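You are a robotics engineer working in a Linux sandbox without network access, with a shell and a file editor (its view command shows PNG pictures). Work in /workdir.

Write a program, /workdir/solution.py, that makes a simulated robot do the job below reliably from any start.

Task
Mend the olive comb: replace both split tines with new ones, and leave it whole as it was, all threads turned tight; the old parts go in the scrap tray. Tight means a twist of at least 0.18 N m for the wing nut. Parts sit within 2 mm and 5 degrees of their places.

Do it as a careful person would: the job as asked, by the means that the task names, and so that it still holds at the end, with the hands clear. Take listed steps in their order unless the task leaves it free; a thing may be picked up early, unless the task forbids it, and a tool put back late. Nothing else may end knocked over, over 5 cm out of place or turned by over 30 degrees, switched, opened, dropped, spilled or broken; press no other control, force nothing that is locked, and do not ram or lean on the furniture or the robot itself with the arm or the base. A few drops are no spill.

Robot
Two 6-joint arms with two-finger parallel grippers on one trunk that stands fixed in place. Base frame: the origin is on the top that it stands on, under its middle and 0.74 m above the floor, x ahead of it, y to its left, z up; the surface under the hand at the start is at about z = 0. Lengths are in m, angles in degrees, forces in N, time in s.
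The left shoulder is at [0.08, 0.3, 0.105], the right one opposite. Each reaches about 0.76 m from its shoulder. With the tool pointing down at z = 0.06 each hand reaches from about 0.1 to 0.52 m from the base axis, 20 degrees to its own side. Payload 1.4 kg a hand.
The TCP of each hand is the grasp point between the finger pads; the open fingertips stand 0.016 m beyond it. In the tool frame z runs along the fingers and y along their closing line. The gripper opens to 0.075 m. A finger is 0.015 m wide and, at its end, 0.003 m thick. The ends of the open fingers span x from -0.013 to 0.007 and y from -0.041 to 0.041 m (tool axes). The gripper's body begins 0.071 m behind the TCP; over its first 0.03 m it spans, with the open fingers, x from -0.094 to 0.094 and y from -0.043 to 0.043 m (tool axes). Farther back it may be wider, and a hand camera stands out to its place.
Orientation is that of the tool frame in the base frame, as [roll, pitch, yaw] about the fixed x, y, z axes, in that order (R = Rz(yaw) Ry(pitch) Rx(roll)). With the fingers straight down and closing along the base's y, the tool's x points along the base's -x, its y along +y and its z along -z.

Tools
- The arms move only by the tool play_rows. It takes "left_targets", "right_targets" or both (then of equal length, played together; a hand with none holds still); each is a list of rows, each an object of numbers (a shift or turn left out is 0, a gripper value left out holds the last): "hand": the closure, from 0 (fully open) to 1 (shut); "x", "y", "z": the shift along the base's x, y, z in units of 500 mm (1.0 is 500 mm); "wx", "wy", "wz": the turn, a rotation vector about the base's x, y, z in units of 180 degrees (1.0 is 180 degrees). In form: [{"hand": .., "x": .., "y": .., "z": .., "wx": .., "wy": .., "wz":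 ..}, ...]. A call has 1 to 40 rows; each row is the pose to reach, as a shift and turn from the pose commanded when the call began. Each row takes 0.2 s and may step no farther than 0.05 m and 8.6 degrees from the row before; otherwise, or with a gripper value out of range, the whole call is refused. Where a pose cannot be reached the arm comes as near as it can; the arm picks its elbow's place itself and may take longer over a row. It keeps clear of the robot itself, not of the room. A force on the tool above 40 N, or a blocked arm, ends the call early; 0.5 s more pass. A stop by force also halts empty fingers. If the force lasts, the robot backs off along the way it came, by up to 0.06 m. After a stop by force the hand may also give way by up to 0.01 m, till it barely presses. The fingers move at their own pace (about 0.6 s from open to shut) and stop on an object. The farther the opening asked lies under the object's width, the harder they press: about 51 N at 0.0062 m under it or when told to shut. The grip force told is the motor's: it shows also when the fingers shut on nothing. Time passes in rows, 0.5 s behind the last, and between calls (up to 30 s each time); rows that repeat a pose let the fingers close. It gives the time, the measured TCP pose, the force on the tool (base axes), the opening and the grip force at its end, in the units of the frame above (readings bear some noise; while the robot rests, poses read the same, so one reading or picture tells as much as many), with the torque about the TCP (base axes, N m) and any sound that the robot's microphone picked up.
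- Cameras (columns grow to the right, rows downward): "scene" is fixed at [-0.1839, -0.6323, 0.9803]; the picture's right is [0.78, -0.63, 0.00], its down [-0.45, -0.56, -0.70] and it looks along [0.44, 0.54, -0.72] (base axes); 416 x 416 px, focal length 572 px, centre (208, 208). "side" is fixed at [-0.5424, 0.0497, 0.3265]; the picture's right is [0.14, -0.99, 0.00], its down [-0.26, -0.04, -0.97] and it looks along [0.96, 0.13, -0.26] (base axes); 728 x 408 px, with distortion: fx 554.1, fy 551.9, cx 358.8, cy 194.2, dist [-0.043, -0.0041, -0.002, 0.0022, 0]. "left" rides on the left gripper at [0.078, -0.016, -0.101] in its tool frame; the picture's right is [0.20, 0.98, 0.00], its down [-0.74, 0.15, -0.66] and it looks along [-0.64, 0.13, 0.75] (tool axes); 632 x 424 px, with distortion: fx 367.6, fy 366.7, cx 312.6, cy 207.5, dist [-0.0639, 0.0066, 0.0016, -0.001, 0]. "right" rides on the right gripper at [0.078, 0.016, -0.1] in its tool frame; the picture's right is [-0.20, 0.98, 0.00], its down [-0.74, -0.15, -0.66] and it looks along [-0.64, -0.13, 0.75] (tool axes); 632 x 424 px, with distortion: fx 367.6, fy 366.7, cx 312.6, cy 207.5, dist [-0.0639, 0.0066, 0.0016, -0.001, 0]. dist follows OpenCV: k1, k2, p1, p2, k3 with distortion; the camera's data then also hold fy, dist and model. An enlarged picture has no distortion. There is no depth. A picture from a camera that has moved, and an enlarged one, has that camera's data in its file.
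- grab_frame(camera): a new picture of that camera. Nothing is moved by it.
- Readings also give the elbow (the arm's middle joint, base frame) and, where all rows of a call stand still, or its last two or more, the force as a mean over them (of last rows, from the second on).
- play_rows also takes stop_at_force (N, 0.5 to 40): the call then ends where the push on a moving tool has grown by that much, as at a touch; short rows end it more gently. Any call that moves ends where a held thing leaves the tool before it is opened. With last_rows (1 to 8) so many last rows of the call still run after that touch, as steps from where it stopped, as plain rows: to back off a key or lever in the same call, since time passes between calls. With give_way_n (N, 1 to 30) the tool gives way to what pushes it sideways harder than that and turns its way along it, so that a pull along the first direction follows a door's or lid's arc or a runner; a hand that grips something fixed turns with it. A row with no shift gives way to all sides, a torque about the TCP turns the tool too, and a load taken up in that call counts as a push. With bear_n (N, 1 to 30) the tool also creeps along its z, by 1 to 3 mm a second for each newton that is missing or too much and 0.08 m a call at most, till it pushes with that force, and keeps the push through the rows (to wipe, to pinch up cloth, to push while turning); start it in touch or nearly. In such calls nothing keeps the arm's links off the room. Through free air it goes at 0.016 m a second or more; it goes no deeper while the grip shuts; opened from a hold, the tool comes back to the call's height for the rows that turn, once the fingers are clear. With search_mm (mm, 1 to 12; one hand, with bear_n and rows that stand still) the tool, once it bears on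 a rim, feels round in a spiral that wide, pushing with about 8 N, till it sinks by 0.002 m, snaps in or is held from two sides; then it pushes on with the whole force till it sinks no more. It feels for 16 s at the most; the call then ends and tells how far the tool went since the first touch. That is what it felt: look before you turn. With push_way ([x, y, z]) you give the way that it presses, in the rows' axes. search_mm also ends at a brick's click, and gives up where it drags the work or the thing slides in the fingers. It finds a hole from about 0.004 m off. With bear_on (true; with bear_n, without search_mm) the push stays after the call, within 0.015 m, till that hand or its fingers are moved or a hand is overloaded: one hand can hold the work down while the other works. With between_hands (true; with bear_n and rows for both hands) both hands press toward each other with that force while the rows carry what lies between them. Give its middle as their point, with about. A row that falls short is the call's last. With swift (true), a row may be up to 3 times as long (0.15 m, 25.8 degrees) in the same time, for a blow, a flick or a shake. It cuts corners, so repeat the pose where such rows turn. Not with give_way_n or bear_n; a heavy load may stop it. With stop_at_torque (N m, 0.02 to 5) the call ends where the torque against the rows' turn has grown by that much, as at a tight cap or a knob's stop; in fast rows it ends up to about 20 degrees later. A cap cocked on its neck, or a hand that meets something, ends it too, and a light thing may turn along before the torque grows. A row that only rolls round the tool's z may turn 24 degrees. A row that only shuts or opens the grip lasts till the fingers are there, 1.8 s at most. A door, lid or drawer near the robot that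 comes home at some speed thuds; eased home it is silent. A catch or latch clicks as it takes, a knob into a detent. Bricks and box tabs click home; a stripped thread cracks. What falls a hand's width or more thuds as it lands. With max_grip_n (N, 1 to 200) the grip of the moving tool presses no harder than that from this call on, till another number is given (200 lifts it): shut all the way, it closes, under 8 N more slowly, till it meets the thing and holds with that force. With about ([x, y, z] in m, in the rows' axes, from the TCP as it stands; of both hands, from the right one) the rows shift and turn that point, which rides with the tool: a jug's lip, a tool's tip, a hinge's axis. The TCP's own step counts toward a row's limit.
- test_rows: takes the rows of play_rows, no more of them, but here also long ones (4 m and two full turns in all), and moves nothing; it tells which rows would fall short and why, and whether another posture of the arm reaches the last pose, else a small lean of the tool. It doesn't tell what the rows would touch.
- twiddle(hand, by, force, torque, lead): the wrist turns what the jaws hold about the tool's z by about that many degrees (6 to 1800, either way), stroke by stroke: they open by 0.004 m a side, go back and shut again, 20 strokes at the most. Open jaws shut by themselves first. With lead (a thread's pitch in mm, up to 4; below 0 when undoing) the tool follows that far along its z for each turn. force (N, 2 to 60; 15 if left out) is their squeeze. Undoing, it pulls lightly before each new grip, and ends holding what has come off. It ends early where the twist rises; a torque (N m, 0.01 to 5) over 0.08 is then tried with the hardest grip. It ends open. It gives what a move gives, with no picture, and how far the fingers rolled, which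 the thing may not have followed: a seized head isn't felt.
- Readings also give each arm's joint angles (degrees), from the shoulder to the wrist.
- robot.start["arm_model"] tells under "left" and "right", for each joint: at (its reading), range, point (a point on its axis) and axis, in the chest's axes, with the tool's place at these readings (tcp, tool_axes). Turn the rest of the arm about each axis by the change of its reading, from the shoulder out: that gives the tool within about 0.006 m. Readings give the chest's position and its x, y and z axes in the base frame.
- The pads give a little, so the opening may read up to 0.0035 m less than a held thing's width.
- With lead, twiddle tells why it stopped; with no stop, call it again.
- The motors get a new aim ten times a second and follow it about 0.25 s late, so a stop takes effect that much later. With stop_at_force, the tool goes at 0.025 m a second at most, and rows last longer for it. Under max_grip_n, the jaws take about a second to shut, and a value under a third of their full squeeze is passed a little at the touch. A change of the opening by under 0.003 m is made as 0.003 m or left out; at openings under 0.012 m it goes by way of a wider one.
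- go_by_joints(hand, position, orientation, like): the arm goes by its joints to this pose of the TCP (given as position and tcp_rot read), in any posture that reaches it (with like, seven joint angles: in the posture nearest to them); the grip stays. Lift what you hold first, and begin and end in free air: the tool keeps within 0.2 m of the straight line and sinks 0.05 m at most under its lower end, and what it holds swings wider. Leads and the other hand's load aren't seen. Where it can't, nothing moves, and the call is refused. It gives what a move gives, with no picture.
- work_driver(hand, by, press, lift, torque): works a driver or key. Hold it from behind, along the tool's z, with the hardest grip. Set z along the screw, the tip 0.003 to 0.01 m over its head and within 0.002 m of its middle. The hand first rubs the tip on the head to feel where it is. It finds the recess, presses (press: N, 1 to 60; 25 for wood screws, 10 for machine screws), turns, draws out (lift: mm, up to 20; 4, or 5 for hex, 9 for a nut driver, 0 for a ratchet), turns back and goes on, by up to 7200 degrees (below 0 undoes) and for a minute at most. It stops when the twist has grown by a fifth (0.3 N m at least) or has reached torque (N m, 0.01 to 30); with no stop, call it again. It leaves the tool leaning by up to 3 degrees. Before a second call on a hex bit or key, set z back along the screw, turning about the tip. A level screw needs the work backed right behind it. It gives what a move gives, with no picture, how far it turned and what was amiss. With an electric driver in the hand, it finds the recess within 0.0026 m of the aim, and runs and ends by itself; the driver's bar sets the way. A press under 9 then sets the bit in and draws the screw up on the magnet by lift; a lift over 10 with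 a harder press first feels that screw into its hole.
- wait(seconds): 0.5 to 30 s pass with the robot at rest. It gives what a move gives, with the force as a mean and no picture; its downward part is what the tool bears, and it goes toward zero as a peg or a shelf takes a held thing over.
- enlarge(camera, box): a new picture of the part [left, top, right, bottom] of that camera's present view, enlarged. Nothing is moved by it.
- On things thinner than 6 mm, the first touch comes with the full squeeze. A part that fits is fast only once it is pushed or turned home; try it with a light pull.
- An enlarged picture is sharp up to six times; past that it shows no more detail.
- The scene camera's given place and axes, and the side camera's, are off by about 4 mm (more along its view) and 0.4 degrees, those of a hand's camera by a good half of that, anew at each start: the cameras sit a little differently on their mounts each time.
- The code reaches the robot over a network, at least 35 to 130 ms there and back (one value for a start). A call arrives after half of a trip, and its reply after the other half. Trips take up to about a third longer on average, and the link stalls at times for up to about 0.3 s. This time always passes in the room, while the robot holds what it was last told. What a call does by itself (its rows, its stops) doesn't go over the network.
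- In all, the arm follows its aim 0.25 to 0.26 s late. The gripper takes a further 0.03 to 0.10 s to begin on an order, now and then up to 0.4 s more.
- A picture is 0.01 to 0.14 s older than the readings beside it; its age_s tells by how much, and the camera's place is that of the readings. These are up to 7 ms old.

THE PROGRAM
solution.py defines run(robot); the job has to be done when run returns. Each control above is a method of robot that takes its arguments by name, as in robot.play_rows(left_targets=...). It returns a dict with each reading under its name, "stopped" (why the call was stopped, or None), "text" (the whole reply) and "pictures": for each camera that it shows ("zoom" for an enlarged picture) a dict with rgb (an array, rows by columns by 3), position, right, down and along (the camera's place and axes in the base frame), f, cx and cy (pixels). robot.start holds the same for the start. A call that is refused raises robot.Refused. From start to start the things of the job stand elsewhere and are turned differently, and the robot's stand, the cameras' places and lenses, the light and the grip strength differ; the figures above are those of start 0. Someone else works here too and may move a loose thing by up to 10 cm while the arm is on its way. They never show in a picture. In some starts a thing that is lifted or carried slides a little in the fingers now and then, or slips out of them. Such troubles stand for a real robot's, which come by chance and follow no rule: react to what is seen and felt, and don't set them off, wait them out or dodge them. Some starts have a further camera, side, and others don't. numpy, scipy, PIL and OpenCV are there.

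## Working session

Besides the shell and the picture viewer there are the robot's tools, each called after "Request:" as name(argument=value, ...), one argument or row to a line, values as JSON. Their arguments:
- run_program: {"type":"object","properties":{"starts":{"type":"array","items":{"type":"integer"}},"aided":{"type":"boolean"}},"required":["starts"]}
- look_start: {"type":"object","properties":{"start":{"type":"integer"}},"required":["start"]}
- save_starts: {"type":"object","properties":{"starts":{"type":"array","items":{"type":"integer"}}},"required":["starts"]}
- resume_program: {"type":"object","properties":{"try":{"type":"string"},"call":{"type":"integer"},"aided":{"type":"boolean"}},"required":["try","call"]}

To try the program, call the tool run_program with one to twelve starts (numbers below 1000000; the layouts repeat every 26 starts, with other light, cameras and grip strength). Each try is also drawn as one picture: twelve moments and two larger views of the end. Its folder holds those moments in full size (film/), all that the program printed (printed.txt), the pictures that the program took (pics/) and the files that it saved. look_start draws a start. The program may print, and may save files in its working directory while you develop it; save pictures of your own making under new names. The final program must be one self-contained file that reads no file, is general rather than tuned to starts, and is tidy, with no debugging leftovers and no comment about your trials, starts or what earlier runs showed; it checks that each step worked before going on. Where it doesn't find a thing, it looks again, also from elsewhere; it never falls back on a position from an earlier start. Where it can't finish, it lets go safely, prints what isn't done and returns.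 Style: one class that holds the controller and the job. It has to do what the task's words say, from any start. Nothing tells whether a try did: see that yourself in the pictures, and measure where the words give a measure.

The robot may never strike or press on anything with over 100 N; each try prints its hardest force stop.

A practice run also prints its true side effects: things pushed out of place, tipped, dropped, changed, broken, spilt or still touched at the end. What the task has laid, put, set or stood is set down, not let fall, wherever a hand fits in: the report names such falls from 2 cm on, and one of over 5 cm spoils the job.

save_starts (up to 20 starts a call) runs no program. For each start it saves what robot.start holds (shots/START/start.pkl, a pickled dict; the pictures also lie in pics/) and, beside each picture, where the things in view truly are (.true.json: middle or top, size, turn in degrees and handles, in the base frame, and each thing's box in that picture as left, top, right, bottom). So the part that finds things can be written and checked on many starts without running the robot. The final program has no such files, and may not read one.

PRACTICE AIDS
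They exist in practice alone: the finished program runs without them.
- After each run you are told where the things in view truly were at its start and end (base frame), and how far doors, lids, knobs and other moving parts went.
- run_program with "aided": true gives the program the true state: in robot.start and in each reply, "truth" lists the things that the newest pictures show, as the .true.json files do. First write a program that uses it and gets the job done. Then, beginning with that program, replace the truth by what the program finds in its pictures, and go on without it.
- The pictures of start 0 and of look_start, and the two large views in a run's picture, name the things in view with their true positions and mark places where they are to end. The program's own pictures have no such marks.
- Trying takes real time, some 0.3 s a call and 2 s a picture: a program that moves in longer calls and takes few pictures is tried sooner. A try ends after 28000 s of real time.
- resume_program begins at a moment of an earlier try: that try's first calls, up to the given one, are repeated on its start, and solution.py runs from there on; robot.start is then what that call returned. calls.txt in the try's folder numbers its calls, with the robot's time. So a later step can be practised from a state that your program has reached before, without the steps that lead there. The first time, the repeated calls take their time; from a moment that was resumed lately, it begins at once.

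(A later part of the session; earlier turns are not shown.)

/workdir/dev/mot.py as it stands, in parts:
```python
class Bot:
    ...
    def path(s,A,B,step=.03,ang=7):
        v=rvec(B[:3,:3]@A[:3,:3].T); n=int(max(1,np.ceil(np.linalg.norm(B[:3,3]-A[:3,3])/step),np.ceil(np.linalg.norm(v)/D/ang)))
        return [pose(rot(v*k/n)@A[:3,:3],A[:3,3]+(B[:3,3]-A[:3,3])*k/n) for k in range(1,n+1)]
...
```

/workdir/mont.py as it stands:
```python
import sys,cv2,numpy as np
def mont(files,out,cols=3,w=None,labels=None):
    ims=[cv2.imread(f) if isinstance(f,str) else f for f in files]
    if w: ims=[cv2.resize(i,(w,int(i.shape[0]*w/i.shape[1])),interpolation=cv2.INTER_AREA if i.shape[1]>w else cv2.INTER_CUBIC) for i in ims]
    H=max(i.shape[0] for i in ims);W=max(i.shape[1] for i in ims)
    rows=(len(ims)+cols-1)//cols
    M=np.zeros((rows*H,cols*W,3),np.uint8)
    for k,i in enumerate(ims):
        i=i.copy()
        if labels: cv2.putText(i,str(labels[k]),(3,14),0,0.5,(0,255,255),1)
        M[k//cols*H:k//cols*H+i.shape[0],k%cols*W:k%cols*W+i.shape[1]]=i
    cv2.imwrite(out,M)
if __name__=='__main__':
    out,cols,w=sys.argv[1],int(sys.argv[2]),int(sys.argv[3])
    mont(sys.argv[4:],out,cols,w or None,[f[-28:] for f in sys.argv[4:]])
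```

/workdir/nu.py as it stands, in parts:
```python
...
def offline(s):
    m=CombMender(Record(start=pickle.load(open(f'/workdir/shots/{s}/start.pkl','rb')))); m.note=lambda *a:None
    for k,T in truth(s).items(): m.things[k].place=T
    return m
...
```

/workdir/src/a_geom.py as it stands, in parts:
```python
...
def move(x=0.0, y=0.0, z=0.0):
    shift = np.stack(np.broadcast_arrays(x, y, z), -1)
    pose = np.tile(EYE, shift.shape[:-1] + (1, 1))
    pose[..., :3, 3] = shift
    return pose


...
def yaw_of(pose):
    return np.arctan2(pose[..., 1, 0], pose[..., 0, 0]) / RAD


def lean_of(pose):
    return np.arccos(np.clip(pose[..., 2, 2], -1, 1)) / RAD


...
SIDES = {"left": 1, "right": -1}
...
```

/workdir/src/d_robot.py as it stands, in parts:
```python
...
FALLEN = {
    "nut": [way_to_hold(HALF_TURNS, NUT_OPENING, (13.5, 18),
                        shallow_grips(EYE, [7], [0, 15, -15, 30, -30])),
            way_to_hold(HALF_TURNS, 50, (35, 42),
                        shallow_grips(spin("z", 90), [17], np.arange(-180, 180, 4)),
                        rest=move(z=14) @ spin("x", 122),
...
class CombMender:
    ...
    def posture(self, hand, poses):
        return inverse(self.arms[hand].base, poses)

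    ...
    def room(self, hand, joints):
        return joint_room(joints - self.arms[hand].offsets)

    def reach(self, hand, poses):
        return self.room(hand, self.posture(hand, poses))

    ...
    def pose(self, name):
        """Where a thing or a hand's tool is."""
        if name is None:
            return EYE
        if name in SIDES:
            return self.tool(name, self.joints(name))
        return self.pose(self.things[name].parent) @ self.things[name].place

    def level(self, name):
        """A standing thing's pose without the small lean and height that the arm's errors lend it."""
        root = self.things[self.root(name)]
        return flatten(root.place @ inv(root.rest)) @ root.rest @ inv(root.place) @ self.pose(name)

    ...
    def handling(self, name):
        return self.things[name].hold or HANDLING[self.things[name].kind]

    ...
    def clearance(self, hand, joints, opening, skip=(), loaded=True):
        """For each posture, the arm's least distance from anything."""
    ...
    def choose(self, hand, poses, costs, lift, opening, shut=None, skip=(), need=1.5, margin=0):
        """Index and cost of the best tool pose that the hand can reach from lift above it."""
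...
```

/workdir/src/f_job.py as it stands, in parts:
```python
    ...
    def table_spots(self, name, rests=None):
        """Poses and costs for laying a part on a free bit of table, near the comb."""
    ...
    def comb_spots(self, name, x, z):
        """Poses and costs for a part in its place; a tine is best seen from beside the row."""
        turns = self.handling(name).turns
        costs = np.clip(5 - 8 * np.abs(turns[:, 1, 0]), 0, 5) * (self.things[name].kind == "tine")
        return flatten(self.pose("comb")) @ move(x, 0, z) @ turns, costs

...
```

```bash
cd /workdir && cat > /tmp/t3.py <<'E'
import sys; sys.path.insert(0,'/workdir')
from nu import *
for n,c,name in ((2,'nutside','first nut'),(11,'nutside','first nut'),(12,'nutside','first nut'),(12,'nutdown','first nut'),(10,'spare','first spare')):
    m=offline(n); m.things,m.arms,m.state,m.home=pickle.load(open(f'/tmp/f_{n}_{c}.pkl','rb')); m.leaflet_doubt=8
    t=m.things[name]; H=t.hold=FALLEN[t.kind][-1]; sp=m.table_spots(name); print(n,c,t.parent,m.pose(name)[:3,3],'comb',m.pose('comb')[:2,3],yaw_of(m.pose('comb')).round(),'leaf',m.pose('leaflet')[:2,3], 'spots',len(sp[0]))
    G=np.array(H.grips); P=(m.level(name)@H.turns[:,None]@G).reshape(-1,4,4)
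    for h in SIDES:
        q=m.posture(h,P); r=np.minimum(m.room(h,q),m.reach(h,move(z=45)@P)); ok=np.flatnonzero(r>2.5)
        if len(ok):
            g=m.clearance(h,q[ok],H.opening,[name],False); o=ok[np.argsort(-g)[:4]]
            print('  ',h,len(ok),'gaps',np.sort(-g)[:4]*-1,'up',m.clearance(h,m.posture(h,move(z=22)@P[o]),H.opening,[name],False),m.clearance(h,m.posture(h,move(z=45)@P[o]),H.opening,[name],False),'tilt',(180-lean_of(P[o])).round(),'put',[round(m.choose(h,sp[0]@G[i%len(G)],sp[1],45,H.opening,38,[name],1.5,1)[1],1) for i in o])
    if c in('nutdown','spare'):
        for h in SIDES:
            t.hold=H if c=='nutdown' else None; sp=m.table_spots(name,H.goals) if c=='nutdown' else m.comb_spots(name,-36,12)
            print('   goal',h,[(i,round(m.choose(h,sp[0]@g,sp[1],45,H.opening,None,[name],1.5,1)[1],1)) for i,g in enumerate(m.handling(name).grips) if c=='spare' or i in range(22,29) or i in range(62,70)])
E
python3 /tmp/t3.py
```

```text
2 nutside None [361.66 145.11  14.  ] comb [420.  55.] -94.0 leaf [ 598. -147.] spots 1059
   left 33 gaps [3.58 3.35 3.15 2.99] up [17.52 17.82 18.14 18.47] [23.34 22.49 22.21 22.5 ] tilt [26. 30. 34. 38.] put [inf, inf, inf, inf]
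   right 16 gaps [ -3.86 -11.01 -13.59 -20.86] up [  0.7   -0.51  -3.74 -11.75] [ 2.9   0.7  -0.65 -1.47] tilt [34. 38. 42. 46.] put [np.float64(4.1), np.float64(4.3), np.float64(4.4), inf]
11 nutside None [188.92 187.47  14.  ] comb [243.51  44.18] -79.0 leaf [609. -10.] spots 1059
   left 50 gaps [ 3.58  1.92  0.24 -1.36] up [10.58  9.63  8.28  6.94] [17.5  17.44 17.4  17.17] tilt [26. 22. 18. 14.] put [inf, inf, inf, inf]
   right 18 gaps [-1.43 -2.3  -3.87 -4.63] up [9.11 7.91 6.74 4.35] [16.94 16.85 16.79 16.35] tilt [18. 22. 26. 34.] put [np.float64(3.5), np.float64(3.6), np.float64(3.7), np.float64(4.0)]
12 nutside None [571.49 170.76  14.  ] comb [355.19 238.24] -141.0 leaf [639.  31.] spots 656
   left 18 gaps [3.83 3.58 3.35 3.15] up [25.83 25.58 25.35 25.15] [30. 30. 30. 30.] tilt [22. 26. 30. 34.] put [inf, inf, inf, inf]
   right 8 gaps [ -71.91  -81.66  -91.12 -100.25] up [-49.91 -59.66 -69.12 -78.25] [-26.91 -36.66 -46.12 -55.25] tilt [74. 78. 82. 86.] put [inf, inf, inf, inf]
12 nutdown None [345.58 377.18  21.9 ] comb [355.19 238.24] -141.0 leaf [639.  31.] spots 656
   left 47 gaps [5.6 5.6 5.3 5.3] up [20.32 27.6  19.11 27.3 ] [26.3 30.  22.5 30. ] tilt [0. 0. 4. 4.] put [inf, inf, inf, inf]
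   right 14 gaps [-56.95 -67.04 -76.91 -86.52] up [-34.95 -45.04 -54.91 -64.52] [-11.95 -22.04 -31.91 -41.52] tilt [68. 72. 76. 80.] put [inf, inf, inf, inf]
   goal left [(22, inf), (23, inf), (24, np.float64(16.4)), (25, np.float64(15.3)), (26, np.float64(11.7)), (27, np.float64(11.2)), (28, np.float64(11.0)), (62, np.float64(5.9)), (63, np.float64(7.7)), (64, np.float64(10.5)), (65, np.float64(10.8)), (66, np.float64(11.6)), (67, np.float64(15.0)), (68, np.float64(18.2)), (69, inf)]
   goal right [(22, inf), (23, inf), (24, np.float64(17.2)), (25, np.float64(16.5)), (26, np.float64(12.6)), (27, np.float64(12.3)), (28, np.float64(12.1)), (62, np.float64(6.2)), (63, np.float64(7.9)), (64, np.float64(10.8)), (65, np.float64(11.0)), (66, np.float64(11.8)), (67, np.float64(15.2)), (68, np.float64(18.3)), (69, inf)]
10 spare None [412.18 366.96   9.91] comb [430.94 246.24] -156.0 leaf [526. -47.] spots 288
   left 48 gaps [8.08 7.03 5.85 5.21] up [18.94 29.03 27.85 15.63] [25.38 30.   30.   23.14] tilt [ 4. 15. 15. 16.] put [inf, inf, inf, inf]
   right 3 gaps [-27.7  -48.2  -49.38] up [-19.21 -26.2  -34.86] [-17.03 -20.39 -28.71] tilt [74. 88. 88.] put [np.float64(4.3), np.float64(4.3), np.float64(4.5)]
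   goal left [(0, np.float64(3.9)), (1, np.float64(3.2)), (2, np.float64(5.0)), (3, np.float64(2.9)), (4, np.float64(3.9)), (5, np.float64(3.0)), (6, np.float64(4.3)), (7, np.float64(3.0)), (8, np.float64(3.5)), (9, np.float64(3.7)), (10, inf)]
   goal right [(0, inf), (1, inf), (2, inf), (3, inf), (4, inf), (5, inf), (6, inf), (7, inf), (8, inf), (9, inf), (10, inf)]
```

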